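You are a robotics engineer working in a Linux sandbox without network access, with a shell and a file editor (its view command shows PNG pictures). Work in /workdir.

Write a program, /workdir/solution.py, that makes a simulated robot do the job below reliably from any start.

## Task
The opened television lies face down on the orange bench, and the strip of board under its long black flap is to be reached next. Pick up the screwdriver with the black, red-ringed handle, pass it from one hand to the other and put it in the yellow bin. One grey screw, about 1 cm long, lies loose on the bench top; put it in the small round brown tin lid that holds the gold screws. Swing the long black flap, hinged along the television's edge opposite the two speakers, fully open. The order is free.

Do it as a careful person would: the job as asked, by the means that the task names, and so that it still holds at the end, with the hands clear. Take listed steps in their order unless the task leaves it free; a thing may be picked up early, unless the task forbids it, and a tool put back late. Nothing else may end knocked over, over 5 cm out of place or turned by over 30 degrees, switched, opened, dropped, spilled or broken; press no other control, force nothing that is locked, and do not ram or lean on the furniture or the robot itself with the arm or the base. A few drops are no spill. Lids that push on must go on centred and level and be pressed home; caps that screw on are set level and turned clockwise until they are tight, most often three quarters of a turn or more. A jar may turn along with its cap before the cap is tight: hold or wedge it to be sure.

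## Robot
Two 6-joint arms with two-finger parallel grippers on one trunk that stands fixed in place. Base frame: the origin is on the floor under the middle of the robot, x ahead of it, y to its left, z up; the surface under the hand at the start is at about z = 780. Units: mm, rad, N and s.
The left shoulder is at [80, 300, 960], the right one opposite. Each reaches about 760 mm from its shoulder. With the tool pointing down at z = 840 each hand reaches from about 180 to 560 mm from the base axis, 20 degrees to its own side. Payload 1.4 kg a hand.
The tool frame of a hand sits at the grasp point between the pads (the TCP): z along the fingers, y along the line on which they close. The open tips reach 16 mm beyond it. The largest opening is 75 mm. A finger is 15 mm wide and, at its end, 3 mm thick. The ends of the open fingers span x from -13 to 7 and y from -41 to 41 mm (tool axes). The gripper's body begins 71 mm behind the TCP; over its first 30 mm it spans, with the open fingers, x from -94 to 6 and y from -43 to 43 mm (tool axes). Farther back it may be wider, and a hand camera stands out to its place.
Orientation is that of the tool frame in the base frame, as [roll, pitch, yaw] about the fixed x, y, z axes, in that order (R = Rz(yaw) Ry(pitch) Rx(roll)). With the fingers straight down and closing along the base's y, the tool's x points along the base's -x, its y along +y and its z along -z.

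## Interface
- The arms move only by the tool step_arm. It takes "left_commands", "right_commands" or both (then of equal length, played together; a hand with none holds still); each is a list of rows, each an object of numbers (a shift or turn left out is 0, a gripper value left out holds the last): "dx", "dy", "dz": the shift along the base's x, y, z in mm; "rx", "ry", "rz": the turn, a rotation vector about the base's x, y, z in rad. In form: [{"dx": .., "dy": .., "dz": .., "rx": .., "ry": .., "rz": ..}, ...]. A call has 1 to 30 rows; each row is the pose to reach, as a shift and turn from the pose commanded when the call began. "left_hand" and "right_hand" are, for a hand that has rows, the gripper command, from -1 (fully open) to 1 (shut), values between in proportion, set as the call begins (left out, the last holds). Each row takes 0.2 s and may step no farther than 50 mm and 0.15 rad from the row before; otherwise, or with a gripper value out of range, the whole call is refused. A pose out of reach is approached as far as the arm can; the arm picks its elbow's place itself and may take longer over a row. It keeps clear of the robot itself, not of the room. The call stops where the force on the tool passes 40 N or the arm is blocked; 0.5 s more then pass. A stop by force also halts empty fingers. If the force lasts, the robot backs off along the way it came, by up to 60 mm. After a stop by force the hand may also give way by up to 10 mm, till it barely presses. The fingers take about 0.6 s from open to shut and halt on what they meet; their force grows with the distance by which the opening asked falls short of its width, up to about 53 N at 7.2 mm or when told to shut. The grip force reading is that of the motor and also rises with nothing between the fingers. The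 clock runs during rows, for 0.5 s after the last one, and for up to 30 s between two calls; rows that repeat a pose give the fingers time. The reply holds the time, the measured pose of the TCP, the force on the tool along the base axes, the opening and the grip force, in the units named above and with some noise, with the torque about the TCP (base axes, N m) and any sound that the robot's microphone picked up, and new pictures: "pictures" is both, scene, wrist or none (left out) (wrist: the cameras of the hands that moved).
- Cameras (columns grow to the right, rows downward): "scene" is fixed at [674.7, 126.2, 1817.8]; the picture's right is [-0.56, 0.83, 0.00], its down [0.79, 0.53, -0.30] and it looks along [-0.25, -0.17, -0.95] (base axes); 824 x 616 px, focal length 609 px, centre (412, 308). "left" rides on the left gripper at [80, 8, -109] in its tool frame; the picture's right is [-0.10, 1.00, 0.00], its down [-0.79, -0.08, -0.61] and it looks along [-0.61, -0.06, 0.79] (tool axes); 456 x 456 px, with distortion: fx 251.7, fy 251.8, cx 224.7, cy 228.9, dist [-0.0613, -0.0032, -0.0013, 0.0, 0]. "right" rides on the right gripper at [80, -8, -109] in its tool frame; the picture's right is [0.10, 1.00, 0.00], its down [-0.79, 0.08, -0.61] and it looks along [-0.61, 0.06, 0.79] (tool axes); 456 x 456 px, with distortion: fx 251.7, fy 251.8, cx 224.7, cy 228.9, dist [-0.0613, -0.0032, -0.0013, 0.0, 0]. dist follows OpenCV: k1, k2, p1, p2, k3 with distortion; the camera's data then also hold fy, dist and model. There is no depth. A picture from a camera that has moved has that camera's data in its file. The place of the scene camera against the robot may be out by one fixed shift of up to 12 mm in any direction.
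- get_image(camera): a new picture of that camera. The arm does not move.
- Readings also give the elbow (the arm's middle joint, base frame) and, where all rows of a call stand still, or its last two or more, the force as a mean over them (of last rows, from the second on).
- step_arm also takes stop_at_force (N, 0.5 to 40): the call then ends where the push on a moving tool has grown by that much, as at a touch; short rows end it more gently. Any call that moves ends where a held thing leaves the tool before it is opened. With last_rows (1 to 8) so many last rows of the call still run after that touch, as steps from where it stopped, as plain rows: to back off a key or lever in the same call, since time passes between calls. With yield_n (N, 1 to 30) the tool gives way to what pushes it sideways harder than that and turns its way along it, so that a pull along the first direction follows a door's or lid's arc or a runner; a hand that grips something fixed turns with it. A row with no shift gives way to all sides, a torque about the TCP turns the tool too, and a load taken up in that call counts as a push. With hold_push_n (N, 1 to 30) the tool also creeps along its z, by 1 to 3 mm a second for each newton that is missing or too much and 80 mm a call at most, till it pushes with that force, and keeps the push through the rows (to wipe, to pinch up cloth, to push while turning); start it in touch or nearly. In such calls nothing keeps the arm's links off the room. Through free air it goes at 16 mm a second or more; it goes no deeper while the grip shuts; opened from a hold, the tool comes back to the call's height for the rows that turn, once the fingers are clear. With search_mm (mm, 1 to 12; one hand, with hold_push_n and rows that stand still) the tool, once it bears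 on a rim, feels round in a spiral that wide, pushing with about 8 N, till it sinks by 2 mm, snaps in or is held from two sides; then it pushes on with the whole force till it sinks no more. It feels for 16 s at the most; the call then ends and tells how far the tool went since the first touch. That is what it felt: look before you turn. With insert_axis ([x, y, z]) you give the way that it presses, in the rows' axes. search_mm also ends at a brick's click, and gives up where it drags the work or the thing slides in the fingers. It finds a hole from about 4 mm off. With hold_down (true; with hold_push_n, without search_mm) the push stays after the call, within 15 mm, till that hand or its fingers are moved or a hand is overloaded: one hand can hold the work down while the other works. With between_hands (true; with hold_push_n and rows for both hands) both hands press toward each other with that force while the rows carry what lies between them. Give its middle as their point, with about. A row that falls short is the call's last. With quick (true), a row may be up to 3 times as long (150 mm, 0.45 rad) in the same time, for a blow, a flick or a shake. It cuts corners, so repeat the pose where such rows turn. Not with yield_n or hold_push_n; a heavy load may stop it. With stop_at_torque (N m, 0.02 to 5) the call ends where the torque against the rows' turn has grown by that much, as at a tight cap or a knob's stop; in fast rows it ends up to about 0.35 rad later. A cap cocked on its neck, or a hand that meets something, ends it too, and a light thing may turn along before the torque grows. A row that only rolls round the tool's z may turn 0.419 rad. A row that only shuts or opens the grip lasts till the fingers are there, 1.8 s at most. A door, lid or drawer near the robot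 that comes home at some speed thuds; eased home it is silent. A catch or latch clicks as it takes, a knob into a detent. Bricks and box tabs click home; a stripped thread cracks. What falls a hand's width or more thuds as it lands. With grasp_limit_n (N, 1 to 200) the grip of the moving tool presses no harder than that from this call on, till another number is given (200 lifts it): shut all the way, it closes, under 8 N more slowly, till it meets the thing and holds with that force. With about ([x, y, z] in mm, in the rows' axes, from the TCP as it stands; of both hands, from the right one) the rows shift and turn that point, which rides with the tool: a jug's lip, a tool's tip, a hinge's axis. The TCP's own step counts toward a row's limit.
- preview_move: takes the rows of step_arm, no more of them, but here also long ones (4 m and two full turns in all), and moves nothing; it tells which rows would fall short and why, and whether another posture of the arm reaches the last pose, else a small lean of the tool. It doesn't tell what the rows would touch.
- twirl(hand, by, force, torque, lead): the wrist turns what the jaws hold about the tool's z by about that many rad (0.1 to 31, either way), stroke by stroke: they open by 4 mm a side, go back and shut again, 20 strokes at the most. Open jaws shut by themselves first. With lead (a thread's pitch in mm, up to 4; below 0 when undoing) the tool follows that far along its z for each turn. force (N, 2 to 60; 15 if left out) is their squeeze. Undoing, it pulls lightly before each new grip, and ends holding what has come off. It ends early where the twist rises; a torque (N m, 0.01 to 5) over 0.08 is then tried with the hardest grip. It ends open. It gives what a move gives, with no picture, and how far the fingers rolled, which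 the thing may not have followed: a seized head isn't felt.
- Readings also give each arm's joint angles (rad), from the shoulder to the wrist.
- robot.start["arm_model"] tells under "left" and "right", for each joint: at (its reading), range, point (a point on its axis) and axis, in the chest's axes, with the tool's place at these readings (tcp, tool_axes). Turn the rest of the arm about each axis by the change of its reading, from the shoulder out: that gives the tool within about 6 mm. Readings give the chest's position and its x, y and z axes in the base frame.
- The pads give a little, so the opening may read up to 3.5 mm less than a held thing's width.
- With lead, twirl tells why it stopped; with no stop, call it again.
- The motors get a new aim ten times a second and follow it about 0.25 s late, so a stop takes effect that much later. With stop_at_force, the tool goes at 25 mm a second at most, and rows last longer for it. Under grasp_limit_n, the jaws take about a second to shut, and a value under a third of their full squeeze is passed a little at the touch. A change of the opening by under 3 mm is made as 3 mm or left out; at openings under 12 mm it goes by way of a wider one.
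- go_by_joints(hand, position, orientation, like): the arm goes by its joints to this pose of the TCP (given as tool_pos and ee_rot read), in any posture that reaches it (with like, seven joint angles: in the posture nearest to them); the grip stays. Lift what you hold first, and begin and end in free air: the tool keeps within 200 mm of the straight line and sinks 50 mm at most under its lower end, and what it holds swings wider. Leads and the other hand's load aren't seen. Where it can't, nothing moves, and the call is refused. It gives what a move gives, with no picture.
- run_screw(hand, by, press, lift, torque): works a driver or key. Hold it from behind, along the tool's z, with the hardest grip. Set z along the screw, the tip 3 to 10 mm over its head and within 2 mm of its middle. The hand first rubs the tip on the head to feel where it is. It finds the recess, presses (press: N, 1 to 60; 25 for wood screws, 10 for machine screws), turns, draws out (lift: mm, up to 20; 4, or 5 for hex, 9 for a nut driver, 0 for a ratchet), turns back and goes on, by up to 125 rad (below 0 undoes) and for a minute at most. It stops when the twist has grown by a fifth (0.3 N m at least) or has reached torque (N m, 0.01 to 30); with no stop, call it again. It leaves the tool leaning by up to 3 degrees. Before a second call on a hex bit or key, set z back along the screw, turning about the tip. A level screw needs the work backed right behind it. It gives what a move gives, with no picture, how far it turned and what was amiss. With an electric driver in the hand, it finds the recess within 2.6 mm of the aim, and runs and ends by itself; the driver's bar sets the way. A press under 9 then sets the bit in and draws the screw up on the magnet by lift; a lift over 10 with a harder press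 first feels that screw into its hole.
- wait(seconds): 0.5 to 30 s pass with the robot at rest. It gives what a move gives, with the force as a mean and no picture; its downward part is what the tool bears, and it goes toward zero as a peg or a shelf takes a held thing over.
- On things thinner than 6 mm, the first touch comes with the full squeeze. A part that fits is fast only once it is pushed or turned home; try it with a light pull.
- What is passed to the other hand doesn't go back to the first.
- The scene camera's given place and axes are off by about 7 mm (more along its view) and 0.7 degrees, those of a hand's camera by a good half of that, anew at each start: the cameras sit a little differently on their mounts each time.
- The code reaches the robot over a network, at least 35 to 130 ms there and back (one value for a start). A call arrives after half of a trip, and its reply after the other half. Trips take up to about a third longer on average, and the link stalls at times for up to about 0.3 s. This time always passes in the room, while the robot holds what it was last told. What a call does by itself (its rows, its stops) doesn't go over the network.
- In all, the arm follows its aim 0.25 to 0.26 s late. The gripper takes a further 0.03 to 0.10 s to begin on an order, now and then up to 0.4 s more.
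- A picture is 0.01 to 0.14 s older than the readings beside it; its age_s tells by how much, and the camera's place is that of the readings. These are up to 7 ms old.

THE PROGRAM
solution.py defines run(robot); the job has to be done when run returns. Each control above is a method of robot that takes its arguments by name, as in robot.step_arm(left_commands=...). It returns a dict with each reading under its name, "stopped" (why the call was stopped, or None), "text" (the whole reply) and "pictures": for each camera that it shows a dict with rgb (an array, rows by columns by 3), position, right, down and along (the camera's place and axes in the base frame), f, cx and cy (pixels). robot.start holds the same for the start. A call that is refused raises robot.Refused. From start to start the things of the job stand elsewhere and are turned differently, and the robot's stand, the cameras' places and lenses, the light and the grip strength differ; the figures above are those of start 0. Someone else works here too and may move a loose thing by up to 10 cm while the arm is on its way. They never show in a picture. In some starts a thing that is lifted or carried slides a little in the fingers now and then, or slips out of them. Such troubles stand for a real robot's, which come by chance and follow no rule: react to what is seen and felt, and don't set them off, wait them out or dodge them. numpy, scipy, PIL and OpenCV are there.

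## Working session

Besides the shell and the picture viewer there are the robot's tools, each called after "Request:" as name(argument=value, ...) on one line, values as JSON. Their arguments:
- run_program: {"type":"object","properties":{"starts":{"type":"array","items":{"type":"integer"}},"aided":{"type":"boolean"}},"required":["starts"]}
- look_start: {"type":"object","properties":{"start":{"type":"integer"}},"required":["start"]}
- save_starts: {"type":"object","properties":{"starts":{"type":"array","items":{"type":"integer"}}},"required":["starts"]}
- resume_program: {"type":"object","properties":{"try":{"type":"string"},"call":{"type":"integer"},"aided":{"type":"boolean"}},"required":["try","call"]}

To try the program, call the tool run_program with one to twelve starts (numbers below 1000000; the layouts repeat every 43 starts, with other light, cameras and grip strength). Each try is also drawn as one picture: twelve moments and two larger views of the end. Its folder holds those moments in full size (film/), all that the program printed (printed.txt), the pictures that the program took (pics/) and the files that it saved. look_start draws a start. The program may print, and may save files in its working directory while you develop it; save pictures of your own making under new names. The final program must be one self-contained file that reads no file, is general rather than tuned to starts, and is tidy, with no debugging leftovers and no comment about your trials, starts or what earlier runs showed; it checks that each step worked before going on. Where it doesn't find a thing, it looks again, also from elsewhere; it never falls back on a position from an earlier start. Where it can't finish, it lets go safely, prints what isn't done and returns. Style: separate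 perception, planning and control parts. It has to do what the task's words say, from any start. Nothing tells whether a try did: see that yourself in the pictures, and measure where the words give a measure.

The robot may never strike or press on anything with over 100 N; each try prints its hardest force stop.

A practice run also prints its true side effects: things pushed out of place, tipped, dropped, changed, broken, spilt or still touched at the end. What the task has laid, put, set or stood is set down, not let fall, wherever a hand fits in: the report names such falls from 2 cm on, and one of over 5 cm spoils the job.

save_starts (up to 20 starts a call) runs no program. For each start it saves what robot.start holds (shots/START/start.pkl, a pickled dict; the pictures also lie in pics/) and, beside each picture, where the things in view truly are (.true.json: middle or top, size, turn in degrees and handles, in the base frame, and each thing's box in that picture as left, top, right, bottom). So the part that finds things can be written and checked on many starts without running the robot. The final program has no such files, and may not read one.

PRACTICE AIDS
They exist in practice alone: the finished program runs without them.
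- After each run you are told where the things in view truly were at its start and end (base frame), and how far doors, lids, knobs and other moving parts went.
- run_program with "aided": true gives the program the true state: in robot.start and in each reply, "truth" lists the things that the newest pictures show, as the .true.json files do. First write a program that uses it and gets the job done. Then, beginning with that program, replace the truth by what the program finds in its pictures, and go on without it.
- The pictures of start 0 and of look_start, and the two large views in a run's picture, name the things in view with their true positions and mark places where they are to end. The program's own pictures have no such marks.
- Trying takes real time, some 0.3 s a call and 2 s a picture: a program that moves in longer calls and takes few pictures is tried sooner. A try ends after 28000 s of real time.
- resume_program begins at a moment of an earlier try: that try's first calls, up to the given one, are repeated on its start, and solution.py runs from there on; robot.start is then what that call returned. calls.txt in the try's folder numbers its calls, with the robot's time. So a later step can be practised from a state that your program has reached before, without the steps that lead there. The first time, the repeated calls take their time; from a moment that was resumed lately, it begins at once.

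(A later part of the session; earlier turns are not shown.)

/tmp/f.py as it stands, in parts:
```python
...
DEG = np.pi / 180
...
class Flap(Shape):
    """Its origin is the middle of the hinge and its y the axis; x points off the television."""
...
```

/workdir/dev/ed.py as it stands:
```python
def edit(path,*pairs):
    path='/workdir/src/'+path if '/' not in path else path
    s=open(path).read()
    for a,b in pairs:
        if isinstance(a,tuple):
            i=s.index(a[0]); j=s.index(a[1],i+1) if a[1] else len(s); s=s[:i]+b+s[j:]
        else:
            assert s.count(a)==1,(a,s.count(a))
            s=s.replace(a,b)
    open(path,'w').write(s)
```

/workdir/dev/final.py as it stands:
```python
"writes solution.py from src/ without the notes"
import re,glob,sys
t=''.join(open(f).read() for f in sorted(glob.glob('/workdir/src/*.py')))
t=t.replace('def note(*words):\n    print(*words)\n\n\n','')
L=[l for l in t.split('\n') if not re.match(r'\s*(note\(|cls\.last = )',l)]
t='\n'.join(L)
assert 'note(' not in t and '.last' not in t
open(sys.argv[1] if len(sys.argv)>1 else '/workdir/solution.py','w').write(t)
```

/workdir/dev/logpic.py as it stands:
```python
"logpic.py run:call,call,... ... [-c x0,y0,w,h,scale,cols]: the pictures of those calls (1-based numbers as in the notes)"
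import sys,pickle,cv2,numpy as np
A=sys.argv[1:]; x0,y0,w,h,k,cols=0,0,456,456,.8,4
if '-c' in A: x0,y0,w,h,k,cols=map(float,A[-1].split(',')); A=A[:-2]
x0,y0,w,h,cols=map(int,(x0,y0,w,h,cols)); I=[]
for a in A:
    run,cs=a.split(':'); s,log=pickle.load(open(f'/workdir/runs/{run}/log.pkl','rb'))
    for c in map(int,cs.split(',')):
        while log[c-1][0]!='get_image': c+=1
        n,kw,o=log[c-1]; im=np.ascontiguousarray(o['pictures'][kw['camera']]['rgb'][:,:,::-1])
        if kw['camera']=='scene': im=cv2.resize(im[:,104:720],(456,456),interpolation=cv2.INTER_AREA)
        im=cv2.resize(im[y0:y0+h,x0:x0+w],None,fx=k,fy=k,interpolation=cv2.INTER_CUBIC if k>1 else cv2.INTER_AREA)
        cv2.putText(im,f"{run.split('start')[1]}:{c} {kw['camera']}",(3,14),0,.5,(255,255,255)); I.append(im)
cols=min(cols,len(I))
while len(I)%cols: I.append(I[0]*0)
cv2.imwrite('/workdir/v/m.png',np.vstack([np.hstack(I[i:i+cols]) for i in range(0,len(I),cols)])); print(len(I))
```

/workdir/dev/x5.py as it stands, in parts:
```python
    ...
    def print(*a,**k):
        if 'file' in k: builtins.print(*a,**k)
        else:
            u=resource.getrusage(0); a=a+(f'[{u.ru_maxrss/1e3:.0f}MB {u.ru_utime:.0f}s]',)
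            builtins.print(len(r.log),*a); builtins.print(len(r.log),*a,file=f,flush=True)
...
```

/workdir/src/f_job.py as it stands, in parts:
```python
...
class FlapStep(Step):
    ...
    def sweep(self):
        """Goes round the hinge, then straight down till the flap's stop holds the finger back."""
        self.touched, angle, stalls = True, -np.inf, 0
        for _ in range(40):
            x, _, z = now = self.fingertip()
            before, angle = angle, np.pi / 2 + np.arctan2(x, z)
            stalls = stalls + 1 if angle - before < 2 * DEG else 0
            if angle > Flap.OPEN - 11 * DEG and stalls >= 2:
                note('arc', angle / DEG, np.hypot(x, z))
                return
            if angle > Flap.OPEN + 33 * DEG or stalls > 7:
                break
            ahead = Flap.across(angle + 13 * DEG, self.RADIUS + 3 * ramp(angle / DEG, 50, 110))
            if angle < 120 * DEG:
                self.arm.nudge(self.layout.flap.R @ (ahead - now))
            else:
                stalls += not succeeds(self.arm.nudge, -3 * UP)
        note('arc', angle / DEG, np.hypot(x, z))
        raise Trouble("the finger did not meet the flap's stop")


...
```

```bash
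cd /workdir; python3 - <<'E'
import glob,re
o=[]
for f in sorted(glob.glob('runs/0[12]*/notes.txt')):
    for l in open(f):
        w=l.split()
        if len(w)>2 and w[1]=='arc':
            if '/' in w[2]: o.append((int(w[-1].split('/')[0]),f.split('/')[1].replace('start',''),' '.join(w[-7:])))
            else: o.append((round(float(w[2])),f.split('/')[1].replace('start',''),w[3][:4]))
o.sort(); print([x[0] for x in o]); [print(*x) for x in o[:12]+o[-5:]]
E
grep -h "grasp\| opening\|grey" runs/027*/notes.txt | grep -v " sd " | cut -c1-140
```

```text
[-143, 134, 145, 146, 148, 149, 149, 150, 150, 150, 150, 150, 150, 151, 151, 151, 151, 152, 152, 152, 152, 152, 152, 152, 152, 152, 152, 153, 153, 153, 153, 153, 153, 154, 154, 154, 154, 155, 155, 155, 155, 156, 157, 157, 158, 158, 159, 159, 160, 161, 163]
-143 026_111 20.9
134 027_59 19.6
145 026_109 21.8
146 026_107 22.8
148 023_55 118/25 133/25 138/24 142/23 148/22 148/22 148/24
149 025_101 130/25 133/23 139/21 142/22 148/21 149/21 149/23
149 025_90 128/25 133/22 137/22 144/22 148/21 148/23 149/23
150 020_17 130/26 133/26 142/22 146/22 150/22 150/22 150/23
150 021_61 127/26 131/24 137/22 145/20 149/19 150/19 150/21
150 021_71 129/26 133/24 138/23 144/21 150/20 150/20 150/21
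150 022_50 130/26 136/22 140/22 146/22 148/21 149/21 150/23
150 022_51 119/27 134/26 138/27 145/24 149/24 148/25 150/25
159 020_45 132/24 139/23 144/21 150/20 157/19 158/21 159/21
159 025_91 141/19 147/18 149/20 156/20 158/19 159/19 159/21
160 022_62 143/20 147/20 153/19 154/21 160/20 159/22 160/24
161 020_27 151/19 155/20 156/21 159/22 161/22 161/22 161/23
163 026_111 16.3
42 grasp [422.3 -18.9 781.1] [ 0.2  0.  -1. ] -172.14979332551502 [455.8   9.  780. ]
58 opening 4.7
73 grey in lid 0.392
42 grasp [ 510.6 -129.2  781.1] [ 0.1  0.1 -1. ] -144.25773403708698 [ 532.1 -115.5  780. ]
57 opening 4.3
73 grey in lid 0.354
41 grasp [ 547.  -110.1  782.2] [ 0.3  0.2 -0.9] -143.70267840332326 [565.5 -96.5 780. ]
58 opening 4.2
75 grey in lid 0.349
41 grasp [ 453.9 -119.8  781.1] [ 0.2  0.1 -1. ] -155.40525406118772 [ 478.5 -108.   780. ]
58 opening 4.5
72 grey in lid 0.394
```

```bash
cd /workdir; python3 - <<'E'
import sys; sys.path.insert(0,'dev')
from ed import edit
edit('f_job.py',
("if angle > Flap.OPEN - 11 * DEG and stalls >= 2:","if angle > Flap.OPEN - 11 * DEG and stalls >= (2 if angle > Flap.OPEN else 4):"))
E
cat > dev/queue.txt <<'E'
flap:12
flap:11
E
dev/build.sh dev/x5.py; python3 dev/final.py /tmp/f.py; sed -n '/^class FlapStep/,$p' /tmp/f.py | tail -62
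```

```text
        fingertip = flap.apply([across, self.STATION, height + self.level])
        return Pose.of_tip(fingertip + axes[:, 1] * (self.OPENING / 2 + 1.2), axes)

    def fingertip(self):
        """Where the lower fingertip is, in the flap's axes, from its place on the hinge."""
        return (self.arm.pose.tip - self.hook(0, 0).tip) @ self.layout.flap.R

    def feel_level(self):
        arm = self.arm
        arm.grip(self.OPENING)
        self.travel(arm, self.hook(-58, self.BACK + 30))
        arm.look()
        arm.move(self.hook(-58, self.BACK + 12), 40)
        if not arm.touch_down(22):
            raise Trouble("the finger did not find the television's back")
        arm.look()
        excess = self.fingertip()[2] - 1 - self.BACK
        if abs(excess) > 6:
            raise Trouble("the finger stopped short of the television's back")
        self.level += excess

    def slip_under(self):
        arm, outward = self.arm, self.layout.flap.R[:, 0]
        height = self.BACK + self.ENTRIES[self.failures]
        arm.move(self.hook(-54, height), 40)
        arm.creep(self.hook(-40, height).tip, outward, 4)
        arm.look()
        if not arm.creep(self.hook(-self.RADIUS, height).tip, outward, 3):
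            raise Trouble("the finger did not get under the flap")

    def sweep(self):
        """Goes round the hinge, then straight down till the flap's stop holds the finger back."""
        self.touched, angle, stalls = True, -np.inf, 0
        for _ in range(40):
            x, _, z = now = self.fingertip()
            before, angle = angle, np.pi / 2 + np.arctan2(x, z)
            stalls = stalls + 1 if angle - before < 2 * DEG else 0
            if angle > Flap.OPEN - 11 * DEG and stalls >= (2 if angle > Flap.OPEN else 4):
                return
            if angle > Flap.OPEN + 33 * DEG or stalls > 7:
                break
            ahead = Flap.across(angle + 13 * DEG, self.RADIUS + 3 * ramp(angle / DEG, 50, 110))
            if angle < 120 * DEG:
                self.arm.nudge(self.layout.flap.R @ (ahead - now))
            else:
                stalls += not succeeds(self.arm.nudge, -3 * UP)
        raise Trouble("the finger did not meet the flap's stop")


def run(robot):
    rig, layout = Rig(robot), Layout()
    survey = Survey(rig, layout)
    undone = [survey]
    if survey.run():
        steps = [kind(rig, layout) for kind in (ScrewStep, ScrewdriverStep, FlapStep)]
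        undone = [step for step in steps if not step.run()]
    for arm in rig.arms:
        succeeds(survey.park, arm)
    for step in undone:
        print(f"Not done: {step.UNDONE}.")
    if not undone:
        print("Done.")
```

Request:
run_program(starts=[86,87,92,94,95,96,97,103,105,108])

```text
start 86: the program ran to its end; ended at 311 s after 180 calls; force stops 1, the hardest at 40 N; side effects: none; picture: runs/028_start86/film.png
truly, at the start (base frame, mm): black cross-head screwdriver middle [387.0, 86.0, 807.0], turned -150.0 degrees; salvage bin middle [442.0, -310.0, 817.0], turned 153.0 degrees; spare screw middle [450.0, -56.0, 784.0], turned -144.0 degrees; tin lid middle [368.0, -142.0, 784.0], turned -66.0 degrees; source board cover middle [588.0, 311.0, 808.0], turned to -0.0 degrees (shut 0.0, open 130.0); key lead plug middle [384.0, 339.0, 808.0], turned 169.0 degrees; backlight lead plug middle [405.0, 341.0, 808.0], turned 170.0 degrees; main board middle [411.0, 253.0, 812.0], turned 170.0 degrees; speaker lead plug middle [346.0, 335.0, 808.0], turned 170.0 degrees; board screw middle [456.0, 305.0, 805.0], turned -85.0 degrees; board screw middle [337.0, 288.0, 804.0], turned -85.0 degrees; opened television middle [440.0, 303.0, 801.0], turned -85.0 degrees; television bezel middle [433.0, 302.0, 789.0], turned -85.0 degrees; right speaker lead middle [327.0, 282.0, 803.0]; tape over the leads middle [395.0, 370.0, 800.0], its own corners [[360.0, 354.0, 799.0], [434.0, 370.0, 799.0], [431.0, 386.0, 799.0], [356.0, 370.0, 799.0]], 100% lying open; key lead middle [338.0, 346.0, 802.0]
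truly, at the end (base frame, mm): black cross-head screwdriver middle [394.0, -389.0, 790.0], turned -118.0 degrees; salvage bin middle [391.0, -384.0, 817.0], turned 153.0 degrees; tin lid middle [368.0, -142.0, 784.0], turned -66.0 degrees; source board cover middle [620.0, 314.0, 813.0], turned to 130.0 degrees (shut 0.0, open 130.0); left speaker middle [279.0, 405.0, 813.0], turned -85.0 degrees; backlight lead middle [361.0, 467.0, 801.0]; left speaker lead middle [315.0, 363.0, 806.0]; tape on the backlight lead middle [371.0, 501.0, 799.0], its own corners [[340.0, 482.0, 799.0], [408.0, 503.0, 799.0], [403.0, 519.0, 799.0], [335.0, 498.0, 799.0]], 100% lying open; key lead middle [339.0, 347.0, 802.0]; tape over the leads middle [396.0, 371.0, 800.0], its own corners [[361.0, 354.0, 799.0], [435.0, 370.0, 799.0], [432.0, 387.0, 799.0], [357.0, 371.0, 799.0]], 100% lying open; key lead plug middle [385.0, 339.0, 808.0], turned 169.0 degrees; tape on the bracket middle [301.0, 293.0, 801.0], its own corners [[289.0, 332.0, 801.0], [296.0, 252.0, 801.0], [314.0, 254.0, 801.0], [307.0, 334.0, 801.0]], 100% lying open; key and sensor board middle [270.0, 287.0, 795.0], turned -85.0 degrees; right speaker lead middle [328.0, 283.0, 803.0]; television bezel middle [434.0, 303.0, 789.0], turned -85.0 degrees; opened television middle [441.0, 303.0, 801.0], turned -85.0 degrees
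truly, parts that move: source board cover turns from 0 (shut) to 130 (open) degrees: -0 at the start, -0 to 130 on the way, 130 at the end
175 Halted: stopped in row 2 (left hand): the force on the tool passed its limit at 40 N (the readings are from after the stop); the commanded pose is now the measured one [312MB 57s]
180 Done. [315MB 59s]

start 87: the program ran to its end; ended at 337 s after 183 calls; force stops 0; side effects: none; picture: runs/028_start87/film.png
truly, at the start (base frame, mm): black cross-head screwdriver middle [487.0, -14.0, 807.0], turned -150.0 degrees; salvage bin middle [514.0, -390.0, 817.0], turned -22.0 degrees; spare screw middle [426.0, -234.0, 784.0], turned -177.0 degrees; tin lid middle [621.0, -243.0, 784.0], turned 77.0 degrees; source board cover middle [688.0, 211.0, 808.0], turned to -0.0 degrees (shut 0.0, open 130.0); left speaker middle [377.0, 304.0, 813.0], turned -85.0 degrees; left speaker lead middle [414.0, 262.0, 806.0]; key lead middle [438.0, 246.0, 802.0]; backlight lead middle [459.0, 367.0, 801.0]; key lead plug middle [484.0, 239.0, 808.0], turned 169.0 degrees; tape over the leads middle [495.0, 270.0, 800.0], its own corners [[460.0, 254.0, 799.0], [534.0, 270.0, 799.0], [531.0, 286.0, 799.0], [456.0, 270.0, 799.0]], 100% lying open; tape on the bracket middle [400.0, 192.0, 801.0], its own corners [[388.0, 231.0, 801.0], [395.0, 151.0, 801.0], [413.0, 153.0, 801.0], [405.0, 233.0, 801.0]], 100% lying open; board screw middle [437.0, 188.0, 804.0], turned -85.0 degrees; backlight lead plug middle [505.0, 241.0, 808.0], turned 170.0 degrees; right speaker lead middle [427.0, 182.0, 803.0]; tape on the backlight lead middle [470.0, 400.0, 799.0], its own corners [[438.0, 381.0, 799.0], [506.0,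 403.0, 799.0], [501.0, 419.0, 799.0], [433.0, 397.0, 799.0]], 100% lying open
truly, at the end (base frame, mm): black cross-head screwdriver middle [515.0, -392.0, 790.0], turned -115.0 degrees; salvage bin middle [513.0, -390.0, 817.0], turned -23.0 degrees; tin lid middle [621.0, -243.0, 784.0], turned 77.0 degrees; source board cover middle [722.0, 215.0, 813.0], turned to 130.0 degrees (shut 0.0, open 130.0); left speaker middle [380.0, 305.0, 813.0], turned -85.0 degrees; tape on the backlight lead middle [473.0, 401.0, 799.0], its own corners [[441.0, 382.0, 799.0], [509.0, 403.0, 799.0], [504.0, 419.0, 799.0], [436.0, 398.0, 799.0]], 100% lying open; backlight lead middle [462.0, 367.0, 801.0]; left speaker lead middle [416.0, 263.0, 806.0]; key lead middle [440.0, 247.0, 802.0]; key and sensor board middle [371.0, 187.0, 795.0], turned -85.0 degrees; tape over the leads middle [498.0, 271.0, 800.0], its own corners [[462.0, 254.0, 799.0], [537.0, 270.0, 799.0], [534.0, 287.0, 799.0], [459.0, 271.0, 799.0]], 100% lying open; tape on the bracket middle [403.0, 193.0, 801.0], its own corners [[390.0, 232.0, 801.0], [397.0, 152.0, 801.0], [415.0, 154.0, 801.0], [408.0, 234.0, 801.0]], 100% lying open; key lead plug middle [487.0, 239.0, 808.0], turned 169.0 degrees; right speaker lead middle [429.0, 183.0, 803.0]; yellow wire middle [474.0, 641.0, 712.0]; television bezel middle [536.0, 203.0, 789.0], turned -85.0 degrees
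truly, parts that move: source board cover turns from 0 (shut) to 130 (open) degrees: -0 at the start, -0 to 130 on the way, 130 at the end
183 Done. [341MB 74s]

start 92: the program ran to its end; ended at 336 s after 189 calls; force stops 0; side effects: none; picture: runs/028_start92/film.png
truly, at the start (base frame, mm): black cross-head screwdriver middle [437.0, 36.0, 807.0], turned -150.0 degrees; salvage bin middle [450.0, -320.0, 817.0], turned 0.0 degrees; tin lid middle [561.0, -331.0, 784.0], turned -14.0 degrees; source board cover middle [638.0, 261.0, 808.0], turned to -0.0 degrees (shut 0.0, open 130.0); speaker lead plug middle [396.0, 285.0, 808.0], turned 170.0 degrees; key lead middle [388.0, 296.0, 802.0]; key lead plug middle [434.0, 289.0, 808.0], turned 169.0 degrees; left speaker lead middle [364.0, 312.0, 806.0]; backlight lead plug middle [455.0, 291.0, 808.0], turned 170.0 degrees; tape over the leads middle [445.0, 320.0, 800.0], its own corners [[410.0, 304.0, 799.0], [484.0, 320.0, 799.0], [481.0, 336.0, 799.0], [406.0, 320.0, 799.0]], 100% lying open; board screw middle [387.0, 238.0, 804.0], turned -85.0 degrees; right speaker lead middle [377.0, 232.0, 803.0]; tape on the bracket middle [350.0, 242.0, 801.0], its own corners [[338.0, 281.0, 801.0], [345.0, 201.0, 801.0], [363.0, 203.0, 801.0], [355.0, 283.0, 801.0]], 100% lying open; left speaker middle [327.0, 354.0, 813.0], turned -85.0 degrees; television bezel middle [483.0, 252.0, 789.0], turned -85.0 degrees; key and sensor board middle [319.0, 236.0, 795.0], turned -85.0 degrees
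truly, at the end (base frame, mm): black cross-head screwdriver middle [455.0, -381.0, 790.0], turned 85.0 degrees; salvage bin middle [457.0, -378.0, 817.0], turned 0.0 degrees; tin lid middle [561.0, -331.0, 784.0], turned -14.0 degrees; source board cover middle [671.0, 265.0, 813.0], turned to 130.0 degrees (shut 0.0, open 130.0); key lead middle [390.0, 298.0, 802.0]; speaker lead plug middle [399.0, 286.0, 808.0], turned 169.0 degrees; key lead plug middle [437.0, 290.0, 808.0], turned 169.0 degrees; tape on the bracket middle [353.0, 244.0, 801.0], its own corners [[340.0, 283.0, 801.0], [347.0, 203.0, 801.0], [365.0, 204.0, 801.0], [358.0, 284.0, 801.0]], 100% lying open; key and sensor board middle [321.0, 237.0, 795.0], turned -85.0 degrees; backlight lead plug middle [458.0, 292.0, 808.0], turned 169.0 degrees; right speaker lead middle [379.0, 234.0, 803.0]; television bezel middle [485.0, 253.0, 789.0], turned -85.0 degrees; opened television middle [492.0, 254.0, 801.0], turned -85.0 degrees; main board middle [463.0, 205.0, 812.0], turned 169.0 degrees; right speaker middle [353.0, 108.0, 813.0], turned -85.0 degrees; ribbon strand middle [569.0, 234.0, 802.0]
truly, parts that move: source board cover turns from 0 (shut) to 130 (open) degrees: -0 at the start, -0 to 130 on the way, 130 at the end
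64 Trouble: the lid is not where it was seen [282MB 42s]
178 Halted: practice [321MB 76s]
189 Done. [329MB 77s]

start 94: the program ran to its end; ended at 335 s after 187 calls; force stops 0; side effects: none; picture: runs/028_start94/film.png
truly, at the start (base frame, mm): black cross-head screwdriver middle [437.0, -14.0, 807.0], turned -150.0 degrees; salvage bin middle [448.0, -408.0, 817.0], turned 21.0 degrees; spare screw middle [396.0, -166.0, 784.0], turned -113.0 degrees; tin lid middle [433.0, -243.0, 784.0], turned 77.0 degrees; source board cover middle [638.0, 211.0, 808.0], turned to -0.0 degrees (shut 0.0, open 130.0); left speaker lead middle [364.0, 262.0, 806.0]; key lead middle [388.0, 246.0, 802.0]; speaker lead plug middle [396.0, 235.0, 808.0], turned 170.0 degrees; left speaker middle [327.0, 304.0, 813.0], turned -85.0 degrees; tape over the leads middle [445.0, 270.0, 800.0], its own corners [[410.0, 254.0, 799.0], [484.0, 270.0, 799.0], [481.0, 286.0, 799.0], [406.0, 270.0, 799.0]], 100% lying open; key lead plug middle [434.0, 239.0, 808.0], turned 169.0 degrees; backlight lead middle [409.0, 367.0, 801.0]; spare screw middle [424.0, -251.0, 786.0], turned 151.0 degrees; backlight lead plug middle [455.0, 241.0, 808.0], turned 170.0 degrees; spare screw middle [439.0, -255.0, 786.0], turned 172.0 degrees; spare screw middle [432.0, -232.0, 786.0], turned -149.0 degrees
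truly, at the end (base frame, mm): black cross-head screwdriver middle [443.0, -408.0, 790.0], turned 109.0 degrees; salvage bin middle [447.0, -409.0, 817.0], turned 21.0 degrees; spare screw middle [424.0, -244.0, 786.0], turned -129.0 degrees; tin lid middle [433.0, -243.0, 784.0], turned 77.0 degrees; source board cover middle [672.0, 214.0, 813.0], turned to 130.0 degrees (shut 0.0, open 130.0); left speaker middle [331.0, 305.0, 813.0], turned -85.0 degrees; tape on the backlight lead middle [423.0, 401.0, 799.0], its own corners [[392.0, 382.0, 799.0], [460.0, 404.0, 799.0], [455.0, 420.0, 799.0], [387.0, 398.0, 799.0]], 100% lying open; backlight lead middle [413.0, 368.0, 801.0]; left speaker lead middle [367.0, 263.0, 806.0]; key lead middle [391.0, 247.0, 802.0]; speaker lead plug middle [399.0, 236.0, 808.0], turned 169.0 degrees; tape over the leads middle [448.0, 271.0, 800.0], its own corners [[413.0, 255.0, 799.0], [487.0, 270.0, 799.0], [484.0, 287.0, 799.0], [409.0, 271.0, 799.0]], 100% lying open; spare screw middle [425.0, -253.0, 786.0], turned 134.0 degrees; key lead plug middle [437.0, 240.0, 808.0], turned 168.0 degrees; tape on the bracket middle [353.0, 193.0, 801.0], its own corners [[340.0, 232.0, 801.0], [348.0, 152.0, 801.0], [366.0, 154.0, 801.0], [358.0, 234.0, 801.0]], 100% lying open; key and sensor board middle [321.0, 187.0, 795.0], turned -85.0 degrees
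truly, parts that move: source board cover turns from 0 (shut) to 130 (open) degrees: -0 at the start, -0 to 130 on the way, 130 at the end
187 Done. [360MB 68s]

start 95: the program ran to its end; ended at 315 s after 177 calls; force stops 0; side effects: none; picture: runs/028_start95/film.png
truly, at the start (base frame, mm): black cross-head screwdriver middle [487.0, 86.0, 807.0], turned -150.0 degrees; salvage bin middle [454.0, -296.0, 817.0], turned 0.0 degrees; tin lid middle [582.0, -147.0, 784.0], turned -90.0 degrees; source board cover middle [688.0, 311.0, 808.0], turned to -0.0 degrees (shut 0.0, open 130.0); tape on the bracket middle [400.0, 292.0, 801.0], its own corners [[388.0, 331.0, 801.0], [395.0, 251.0, 801.0], [413.0, 253.0, 801.0], [405.0, 333.0, 801.0]], 100% lying open; right speaker lead middle [427.0, 282.0, 803.0]; board screw middle [437.0, 288.0, 804.0], turned -85.0 degrees; key and sensor board middle [369.0, 286.0, 795.0], turned -85.0 degrees; speaker lead plug middle [446.0, 335.0, 808.0], turned 170.0 degrees; left speaker lead middle [414.0, 362.0, 806.0]; key lead middle [438.0, 346.0, 802.0]; key lead plug middle [484.0, 339.0, 808.0], turned 169.0 degrees; left speaker middle [377.0, 404.0, 813.0], turned -85.0 degrees; board screw middle [445.0, 203.0, 804.0], turned -85.0 degrees; main board middle [511.0, 253.0, 812.0], turned 170.0 degrees; backlight lead plug middle [505.0, 341.0, 808.0], turned 170.0 degrees
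truly, at the end (base frame, mm): black cross-head screwdriver middle [455.0, -298.0, 790.0], turned -91.0 degrees; salvage bin middle [453.0, -296.0, 817.0], turned 0.0 degrees; tin lid middle [582.0, -147.0, 784.0], turned -90.0 degrees; source board cover middle [720.0, 314.0, 814.0], turned to 130.0 degrees (shut 0.0, open 130.0); left speaker middle [379.0, 405.0, 813.0], turned -85.0 degrees; left speaker lead middle [415.0, 363.0, 806.0]; backlight lead middle [461.0, 467.0, 801.0]; key lead middle [439.0, 347.0, 802.0]; tape on the backlight lead middle [471.0, 501.0, 799.0], its own corners [[440.0, 482.0, 799.0], [508.0, 503.0, 799.0], [503.0, 520.0, 799.0], [435.0, 498.0, 799.0]], 100% lying open; key and sensor board middle [370.0, 287.0, 794.0], turned -85.0 degrees; speaker lead plug middle [448.0, 336.0, 808.0], turned 171.0 degrees; tape on the bracket middle [401.0, 293.0, 801.0], its own corners [[389.0, 332.0, 801.0], [396.0, 252.0, 801.0], [414.0, 254.0, 801.0], [407.0, 334.0, 801.0]], 100% lying open; right speaker lead middle [428.0, 283.0, 803.0]; key lead plug middle [485.0, 339.0, 808.0], turned 171.0 degrees; tape over the leads middle [497.0, 371.0, 800.0], its own corners [[461.0, 354.0, 799.0], [536.0, 370.0, 799.0], [533.0, 387.0, 799.0], [458.0, 371.0, 799.0]], 100% lying open; backlight lead plug middle [506.0, 341.0, 809.0], turned 171.0 degrees
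truly, parts that move: source board cover turns from 0 (shut) to 130 (open) degrees: -0 at the start, -0 to 130 on the way, 130 at the end
177 Done. [322MB 58s]

start 96: the program ran to its end; ended at 401 s after 223 calls; force stops 0; side effects: none; picture: runs/028_start96/film.png
truly, at the start (base frame, mm): black cross-head screwdriver middle [437.0, 86.0, 807.0], turned -150.0 degrees; salvage bin middle [459.0, -364.0, 817.0], turned -4.0 degrees; spare screw middle [366.0, -76.0, 784.0], turned -145.0 degrees; tin lid middle [567.0, -151.0, 784.0], turned 169.0 degrees; source board cover middle [638.0, 311.0, 808.0], turned to -0.0 degrees (shut 0.0, open 130.0); board screw middle [387.0, 288.0, 804.0], turned -85.0 degrees; speaker lead plug middle [396.0, 335.0, 808.0], turned 170.0 degrees; right speaker lead middle [377.0, 282.0, 803.0]; key lead plug middle [434.0, 339.0, 808.0], turned 169.0 degrees; key lead middle [388.0, 346.0, 802.0]; tape on the bracket middle [350.0, 292.0, 801.0], its own corners [[338.0, 331.0, 801.0], [345.0, 251.0, 801.0], [363.0, 253.0, 801.0], [355.0, 333.0, 801.0]], 100% lying open; backlight lead plug middle [455.0, 341.0, 808.0], turned 170.0 degrees; left speaker lead middle [364.0, 362.0, 806.0]; main board middle [461.0, 253.0, 812.0], turned 170.0 degrees; tape over the leads middle [445.0, 370.0, 800.0], its own corners [[410.0, 354.0, 799.0], [484.0, 370.0, 799.0], [481.0, 386.0, 799.0], [406.0, 370.0, 799.0]], 100% lying open; key and sensor board middle [319.0, 286.0, 795.0], turned -85.0 degrees
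truly, at the end (base frame, mm): black cross-head screwdriver middle [463.0, -356.0, 790.0], turned 86.0 degrees; salvage bin middle [458.0, -364.0, 817.0], turned -3.0 degrees; tin lid middle [567.0, -151.0, 784.0], turned 169.0 degrees; source board cover middle [670.0, 314.0, 813.0], turned to 130.0 degrees (shut 0.0, open 130.0); left speaker middle [329.0, 405.0, 813.0], turned -85.0 degrees; left speaker lead middle [365.0, 363.0, 806.0]; backlight lead middle [411.0, 467.0, 801.0]; tape on the backlight lead middle [422.0, 501.0, 799.0], its own corners [[390.0, 482.0, 799.0], [458.0, 503.0, 799.0], [453.0, 520.0, 799.0], [385.0, 498.0, 799.0]], 100% lying open; key lead middle [389.0, 347.0, 802.0]; tape on the bracket middle [352.0, 293.0, 801.0], its own corners [[339.0, 332.0, 801.0], [346.0, 252.0, 801.0], [364.0, 254.0, 801.0], [357.0, 334.0, 801.0]], 100% lying open; key and sensor board middle [320.0, 287.0, 795.0], turned -85.0 degrees; tape over the leads middle [447.0, 371.0, 800.0], its own corners [[411.0, 354.0, 799.0], [486.0, 370.0, 799.0], [483.0, 387.0, 799.0], [408.0, 371.0, 799.0]], 100% lying open; right speaker lead middle [378.0, 283.0, 803.0]; television bezel middle [484.0, 303.0, 789.0], turned -85.0 degrees; main board middle [462.0, 254.0, 812.0], turned 169.0 degrees; opened television middle [492.0, 303.0, 801.0], turned -85.0 degrees
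truly, parts that move: source board cover turns from 0 (shut) to 130 (open) degrees: -0 at the start, -0 to 130 on the way, 130 at the end
45 Trouble: the screw is nowhere to be seen [312MB 28s]
165 Trouble: the screwdriver is not seen in the bin [346MB 87s]
223 Done. [348MB 102s]

start 97: the program ran to its end; ended at 416 s after 223 calls; force stops 0; side effects: none; picture: runs/028_start97/film.png
truly, at the start (base frame, mm): black cross-head screwdriver middle [487.0, 86.0, 807.0], turned -150.0 degrees; salvage bin middle [474.0, -310.0, 817.0], turned 154.0 degrees; spare screw middle [417.0, -76.0, 784.0], turned 178.0 degrees; tin lid middle [554.0, -142.0, 784.0], turned -5.0 degrees; source board cover middle [688.0, 311.0, 808.0], turned to -0.0 degrees (shut 0.0, open 130.0); tape on the bracket middle [400.0, 292.0, 801.0], its own corners [[388.0, 331.0, 801.0], [395.0, 251.0, 801.0], [413.0, 253.0, 801.0], [405.0, 333.0, 801.0]], 100% lying open; right speaker lead middle [427.0, 282.0, 803.0]; board screw middle [437.0, 288.0, 804.0], turned -85.0 degrees; speaker lead plug middle [446.0, 335.0, 808.0], turned 170.0 degrees; key and sensor board middle [369.0, 286.0, 795.0], turned -85.0 degrees; left speaker lead middle [414.0, 362.0, 806.0]; key lead middle [438.0, 346.0, 802.0]; key lead plug middle [484.0, 339.0, 808.0], turned 169.0 degrees; left speaker middle [377.0, 404.0, 813.0], turned -85.0 degrees; board screw middle [445.0, 203.0, 804.0], turned -85.0 degrees; backlight lead plug middle [505.0, 341.0, 808.0], turned 170.0 degrees
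truly, at the end (base frame, mm): black cross-head screwdriver middle [476.0, -309.0, 790.0], turned -117.0 degrees; salvage bin middle [473.0, -309.0, 817.0], turned 154.0 degrees; tin lid middle [553.0, -142.0, 784.0], turned -6.0 degrees; source board cover middle [723.0, 314.0, 813.0], turned to 130.0 degrees (shut 0.0, open 130.0); left speaker middle [383.0, 407.0, 813.0], turned -85.0 degrees; left speaker lead middle [418.0, 365.0, 806.0]; backlight lead middle [465.0, 469.0, 801.0]; key lead middle [442.0, 349.0, 802.0]; key and sensor board middle [373.0, 289.0, 795.0], turned -85.0 degrees; tape on the backlight lead middle [476.0, 502.0, 799.0], its own corners [[444.0, 484.0, 799.0], [512.0, 505.0, 799.0], [507.0, 521.0, 799.0], [439.0, 500.0, 799.0]], 100% lying open; tape on the bracket middle [404.0, 295.0, 801.0], its own corners [[392.0, 334.0, 801.0], [399.0, 254.0, 801.0], [417.0, 256.0, 801.0], [410.0, 336.0, 801.0]], 100% lying open; right speaker lead middle [431.0, 285.0, 803.0]; key lead plug middle [489.0, 341.0, 808.0], turned 168.0 degrees; tape over the leads middle [500.0, 372.0, 800.0], its own corners [[465.0, 356.0, 799.0], [539.0, 371.0, 799.0], [536.0, 388.0, 799.0], [461.0, 373.0, 799.0]], 100% lying open; main board middle [515.0, 256.0, 812.0], turned 169.0 degrees; television bezel middle [537.0, 304.0, 789.0], turned -85.0 degrees
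truly, parts that move: source board cover turns from 0 (shut) to 130 (open) degrees: -0 at the start, -0 to 130 on the way, 130 at the end
49 Trouble: the bin has been moved [312MB 31s]
210 Halted: practice [354MB 93s]
223 Done. [354MB 95s]

start 103: the program ran to its end; ended at 325 s after 190 calls; force stops 1, the hardest at 40 N; side effects: none; picture: runs/028_start103/film.png
truly, at the start (base frame, mm): black cross-head screwdriver middle [437.0, 86.0, 807.0], turned -150.0 degrees; salvage bin middle [491.0, -349.0, 817.0], turned -166.0 degrees; spare screw middle [370.0, -96.0, 784.0], turned 56.0 degrees; tin lid middle [575.0, -175.0, 784.0], turned -76.0 degrees; source board cover middle [638.0, 311.0, 808.0], turned to -0.0 degrees (shut 0.0, open 130.0); board screw middle [387.0, 288.0, 804.0], turned -85.0 degrees; speaker lead plug middle [396.0, 335.0, 808.0], turned 170.0 degrees; right speaker lead middle [377.0, 282.0, 803.0]; key lead plug middle [434.0, 339.0, 808.0], turned 169.0 degrees; key lead middle [388.0, 346.0, 802.0]; tape on the bracket middle [350.0, 292.0, 801.0], its own corners [[338.0, 331.0, 801.0], [345.0, 251.0, 801.0], [363.0, 253.0, 801.0], [355.0, 333.0, 801.0]], 100% lying open; backlight lead plug middle [455.0, 341.0, 808.0], turned 170.0 degrees; left speaker lead middle [364.0, 362.0, 806.0]; main board middle [461.0, 253.0, 812.0], turned 170.0 degrees; tape over the leads middle [445.0, 370.0, 800.0], its own corners [[410.0, 354.0, 799.0], [484.0, 370.0, 799.0], [481.0, 386.0, 799.0], [406.0, 370.0, 799.0]], 100% lying open; key and sensor board middle [319.0, 286.0, 795.0], turned -85.0 degrees
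truly, at the end (base frame, mm): black cross-head screwdriver middle [502.0, -290.0, 790.0], turned 102.0 degrees; salvage bin middle [499.0, -291.0, 817.0], turned -166.0 degrees; tin lid middle [575.0, -175.0, 784.0], turned -76.0 degrees; source board cover middle [670.0, 314.0, 813.0], turned to 130.0 degrees (shut 0.0, open 130.0); left speaker middle [329.0, 405.0, 813.0], turned -85.0 degrees; left speaker lead middle [365.0, 363.0, 806.0]; backlight lead middle [411.0, 467.0, 801.0]; tape on the backlight lead middle [421.0, 501.0, 799.0], its own corners [[390.0, 482.0, 799.0], [458.0, 503.0, 799.0], [453.0, 519.0, 799.0], [384.0, 498.0, 799.0]], 100% lying open; key lead middle [389.0, 347.0, 802.0]; tape on the bracket middle [351.0, 293.0, 801.0], its own corners [[339.0, 332.0, 801.0], [346.0, 252.0, 801.0], [364.0, 254.0, 801.0], [357.0, 333.0, 801.0]], 100% lying open; key and sensor board middle [320.0, 287.0, 795.0], turned -85.0 degrees; tape over the leads middle [447.0, 371.0, 800.0], its own corners [[411.0, 354.0, 799.0], [485.0, 370.0, 799.0], [482.0, 387.0, 799.0], [408.0, 371.0, 799.0]], 100% lying open; key lead plug middle [435.0, 339.0, 808.0], turned 168.0 degrees; right speaker lead middle [378.0, 283.0, 803.0]; television bezel middle [484.0, 303.0, 789.0], turned -85.0 degrees; main board middle [462.0, 254.0, 812.0], turned 169.0 degrees
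truly, parts that move: source board cover turns from 0 (shut) to 130 (open) degrees: -0 at the start, -0 to 130 on the way, 130 at the end
185 Halted: stopped in row 2 (left hand): the force on the tool passed its limit at 40 N (the readings are from after the stop); the commanded pose is now the measured one [317MB 65s]
190 Done. [326MB 66s]

start 105: the program ran to its end; ended at 330 s after 185 calls; force stops 0; side effects: none; picture: runs/028_start105/film.png
truly, at the start (base frame, mm): black cross-head screwdriver middle [437.0, 86.0, 807.0], turned -150.0 degrees; salvage bin middle [515.0, -335.0, 817.0], turned 11.0 degrees; spare screw middle [470.0, -34.0, 784.0], turned -177.0 degrees; tin lid middle [570.0, -156.0, 784.0], turned 86.0 degrees; source board cover middle [638.0, 311.0, 808.0], turned to -0.0 degrees (shut 0.0, open 130.0); board screw middle [387.0, 288.0, 804.0], turned -85.0 degrees; speaker lead plug middle [396.0, 335.0, 808.0], turned 170.0 degrees; right speaker lead middle [377.0, 282.0, 803.0]; key lead plug middle [434.0, 339.0, 808.0], turned 169.0 degrees; key lead middle [388.0, 346.0, 802.0]; tape on the bracket middle [350.0, 292.0, 801.0], its own corners [[338.0, 331.0, 801.0], [345.0, 251.0, 801.0], [363.0, 253.0, 801.0], [355.0, 333.0, 801.0]], 100% lying open; backlight lead plug middle [455.0, 341.0, 808.0], turned 170.0 degrees; left speaker lead middle [364.0, 362.0, 806.0]; main board middle [461.0, 253.0, 812.0], turned 170.0 degrees; tape over the leads middle [445.0, 370.0, 800.0], its own corners [[410.0, 354.0, 799.0], [484.0, 370.0, 799.0], [481.0, 386.0, 799.0], [406.0, 370.0, 799.0]], 100% lying open; key and sensor board middle [319.0, 286.0, 795.0], turned -85.0 degrees
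truly, at the end (base frame, mm): black cross-head screwdriver middle [512.0, -336.0, 790.0], turned 98.0 degrees; salvage bin middle [515.0, -335.0, 817.0], turned 11.0 degrees; tin lid middle [570.0, -158.0, 784.0], turned 86.0 degrees; source board cover middle [673.0, 315.0, 813.0], turned to 130.0 degrees (shut 0.0, open 130.0); left speaker middle [332.0, 406.0, 813.0], turned -85.0 degrees; left speaker lead middle [368.0, 364.0, 806.0]; backlight lead middle [414.0, 469.0, 801.0]; tape on the backlight lead middle [425.0, 502.0, 799.0], its own corners [[393.0, 483.0, 799.0], [461.0, 504.0, 799.0], [456.0, 521.0, 799.0], [388.0, 500.0, 799.0]], 100% lying open; key lead middle [392.0, 349.0, 802.0]; tape on the bracket middle [354.0, 295.0, 801.0], its own corners [[341.0, 334.0, 801.0], [349.0, 254.0, 801.0], [367.0, 255.0, 801.0], [359.0, 335.0, 801.0]], 100% lying open; key and sensor board middle [323.0, 288.0, 795.0], turned -85.0 degrees; tape over the leads middle [449.0, 372.0, 800.0], its own corners [[414.0, 356.0, 799.0], [488.0, 371.0, 799.0], [485.0, 388.0, 799.0], [410.0, 372.0, 799.0]], 100% lying open; right speaker lead middle [380.0, 285.0, 803.0]; television bezel middle [487.0, 304.0, 789.0], turned -85.0 degrees; main board middle [465.0, 255.0, 812.0], turned 168.0 degrees; opened television middle [494.0, 305.0, 801.0], turned -85.0 degrees
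truly, parts that move: source board cover turns from 0 (shut) to 130 (open) degrees: -0 at the start, -0 to 130 on the way, 130 at the end
185 Done. [339MB 63s]

start 108: the program ran to its end; ended at 336 s after 184 calls; force stops 0; side effects: none; picture: runs/028_start108/film.png
truly, at the start (base frame, mm): black cross-head screwdriver middle [437.0, 36.0, 807.0], turned -150.0 degrees; salvage bin middle [534.0, -353.0, 817.0], turned 176.0 degrees; spare screw middle [417.0, -146.0, 784.0], turned 167.0 degrees; tin lid middle [459.0, -182.0, 784.0], turned 90.0 degrees; source board cover middle [638.0, 261.0, 808.0], turned to -0.0 degrees (shut 0.0, open 130.0); speaker lead plug middle [396.0, 285.0, 808.0], turned 170.0 degrees; key lead middle [388.0, 296.0, 802.0]; key lead plug middle [434.0, 289.0, 808.0], turned 169.0 degrees; left speaker lead middle [364.0, 312.0, 806.0]; backlight lead plug middle [455.0, 291.0, 808.0], turned 170.0 degrees; tape over the leads middle [445.0, 320.0, 800.0], its own corners [[410.0, 304.0, 799.0], [484.0, 320.0, 799.0], [481.0, 336.0, 799.0], [406.0, 320.0, 799.0]], 100% lying open; board screw middle [387.0, 238.0, 804.0], turned -85.0 degrees; right speaker lead middle [377.0, 232.0, 803.0]; tape on the bracket middle [350.0, 242.0, 801.0], its own corners [[338.0, 281.0, 801.0], [345.0, 201.0, 801.0], [363.0, 203.0, 801.0], [355.0, 283.0, 801.0]], 100% lying open; left speaker middle [327.0, 354.0, 813.0], turned -85.0 degrees; television bezel middle [483.0, 252.0, 789.0], turned -85.0 degrees
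truly, at the end (base frame, mm): black cross-head screwdriver middle [534.0, -352.0, 790.0], turned 82.0 degrees; salvage bin middle [533.0, -353.0, 817.0], turned 176.0 degrees; tin lid middle [459.0, -182.0, 784.0], turned 90.0 degrees; source board cover middle [670.0, 264.0, 813.0], turned to 130.0 degrees (shut 0.0, open 130.0); left speaker middle [329.0, 355.0, 813.0], turned -85.0 degrees; backlight lead middle [411.0, 417.0, 801.0]; tape on the backlight lead middle [422.0, 451.0, 799.0], its own corners [[390.0, 432.0, 799.0], [458.0, 453.0, 799.0], [453.0, 470.0, 799.0], [385.0, 448.0, 799.0]], 100% lying open; left speaker lead middle [365.0, 313.0, 806.0]; key lead middle [389.0, 297.0, 802.0]; tape over the leads middle [447.0, 321.0, 800.0], its own corners [[411.0, 304.0, 799.0], [486.0, 320.0, 799.0], [482.0, 337.0, 799.0], [408.0, 321.0, 799.0]], 100% lying open; tape on the bracket middle [351.0, 243.0, 801.0], its own corners [[339.0, 282.0, 801.0], [346.0, 202.0, 801.0], [364.0, 204.0, 801.0], [357.0, 284.0, 801.0]], 100% lying open; key and sensor board middle [320.0, 237.0, 795.0], turned -85.0 degrees; right speaker lead middle [378.0, 233.0, 803.0]; television bezel middle [484.0, 253.0, 789.0], turned -85.0 degrees; opened television middle [491.0, 254.0, 801.0], turned -85.0 degrees; main board middle [462.0, 204.0, 812.0], turned 169.0 degrees
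truly, parts that move: source board cover turns from 0 (shut) to 130 (open) degrees: -0 at the start, -0 to 130 on the way, 130 at the end
184 Done. [321MB 66s]
```

```bash
cd /workdir; for s in 92 96 97; do echo == $s; grep -h "layout\|specks\|Trouble\| lid \|lies\| bin " runs/028_start$s/notes.txt | cut -c1-150; done; A=""; for d in runs/028_start*; do n=$(grep "grey in lid" $d/notes.txt | tail -1 | cut -d' ' -f1); A="$A $(basename $d):$n"; done; python3 dev/logpic.py $A -c 140,100,180,150,1.4,5; cp v/m.png v/lids.png;  python3 dev/logpic.py 028_start92:64 028_start96:165 028_start97:49 -c 0,0,456,456,.9,3
```

```text
== 92
24 layout [646.7 261.1 804. ] [ 438.4 -322.9  780. ] [ 549.4 -335.1  781. ] [ 0.1  0.2 -0.1  1.5 -1.2  0.6] [-1.   0.2  0.2  2.9 -1.1  1.6]
41 specks [ 446. -212.  785.] s0.210 v5 r0.18 0.231; [ 338. -247.  787.] s0.001 v3 r0.15 0.001; [ 370. -209.  786.] s0.012 v3 r0.00 0.001;
62 lid [ 545.5 -333.9  781. ] 0.41526768 4.3
64 Trouble: the lid is not where it was seen [282MB 42s]
70 lid [ 547.4 -331.4  781. ] 0.6728853 4.3
72 lid [ 546.1 -332.1  781. ] 0.58727896 4.3
80 grey in lid 0.395
122 bin [ 443.1 -378.6  780. ] -90.88747684404827 [ 442.5 -380.2  780. ] -91.1384358129948 0.58302337 0.9999997
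135 lies [ 73.5  -5.5   9.4 -55.2   2.8   9.8]
== 96
24 layout [653.5 326.  804. ] [ 467.3 -355.4  780. ] [ 571.9 -140.7  781. ] [ 0.3  0.2 -0.2 -0.1  3.  -3.1] [ 1.4  0.2 -0.6 -2.1  0.1 -3. ]
41 specks [371. -70. 787.] s0.020 v3 r0.04 0.013; [ 602. -384.  783.] s0.039 v2 r0.02 0.003; [ 575. -526.  791.] s0.108 v1 r0.00 0.001;
45 specks [371. -70. 786.] s0.021 v5 r0.02 0.007; [ 604. -384.  783.] s0.039 v2 r0.01 0.002; [ 393. -150.  780.] s0.015 v4 r0.01 0.000;
45 Trouble: the screw is nowhere to be seen [312MB 28s]
72 specks [370. -76. 788.] s0.014 v5 r0.18 0.015; [ 592. -342.  777.] s0.026 v3 r0.05 0.002; [ 606. -384.  780.] s0.037 v2 r0.03 0.001;
76 specks [372. -70. 787.] s0.017 v7 r0.18 0.019; [ 592. -342.  777.] s0.026 v3 r0.05 0.002; [ 416. -510.  785.] s0.043 v1 r0.00 0.001;
98 lid [ 573.6 -140.1  781. ] 0.67673314 4.5
100 lid [ 573.6 -140.1  781. ] 0.66476655 4.5
108 grey in lid 0.344
150 bin [ 471.1 -358.3  780. ] -92.63226659200281 [ 470.8 -358.1  780. ] -92.46636928531976 0.63819855 0.54726654
165 lies [  39.  -116.1    9.4   -9.6 -235.6    9.8]
165 Trouble: the screwdriver is not seen in the bin [346MB 87s]
169 lies [ 57.    4.9   9.6 -72.    3.7   9.3]
== 97
25 layout [689.4 332.6 804. ] [ 469.9 -311.2  780. ] [ 549.9 -127.6  781. ] [-1.8  0.7 -0.4  4.1 -0.7 -3.4] [ 1.2 -0.5  0.3 -0.4 -0.6  3.6]
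42 specks [413. -66. 788.] s0.035 v3 r0.13 0.039; [724. -50. 783.] s0.004 v6 r0.08 0.002; [ 647. -376.  781.] s0.040 v3 r0.04 0.002;
46 specks [413. -65. 788.] s0.034 v5 r0.07 0.038; [723. -51. 785.] s0.007 v5 r0.13 0.007; [ 648. -376.  781.] s0.039 v3 r0.04 0.002;
49 Trouble: the bin has been moved [312MB 31s]
74 specks [415. -64. 788.] s0.023 v4 r0.11 0.026; [ 649. -376.  782.] s0.032 v3 r0.03 0.004; [ 719. -444.  785.] s0.004 v3 r0.04 0.002;
78 specks [415. -64. 788.] s0.027 v6 r0.15 0.030; [ 648. -376.  783.] s0.032 v3 r0.02 0.006; [687. -64. 789.] s0.018 v9 r-0.14 0.001;
100 lid [ 552.4 -125.7  781. ] 0.7097059 4.2
102 lid [ 552.4 -125.7  781. ] 0.6756164 4.2
112 grey in lid 0.385
154 bin [ 478.6 -298.4  780. ] 65.50848926623574 [ 478.1 -296.6  780. ] 65.0279684332988 0.72595274 0.562048
169 lies [ 73.   -0.7   9.5 -56.   -1.4   9.5]
10
3
```

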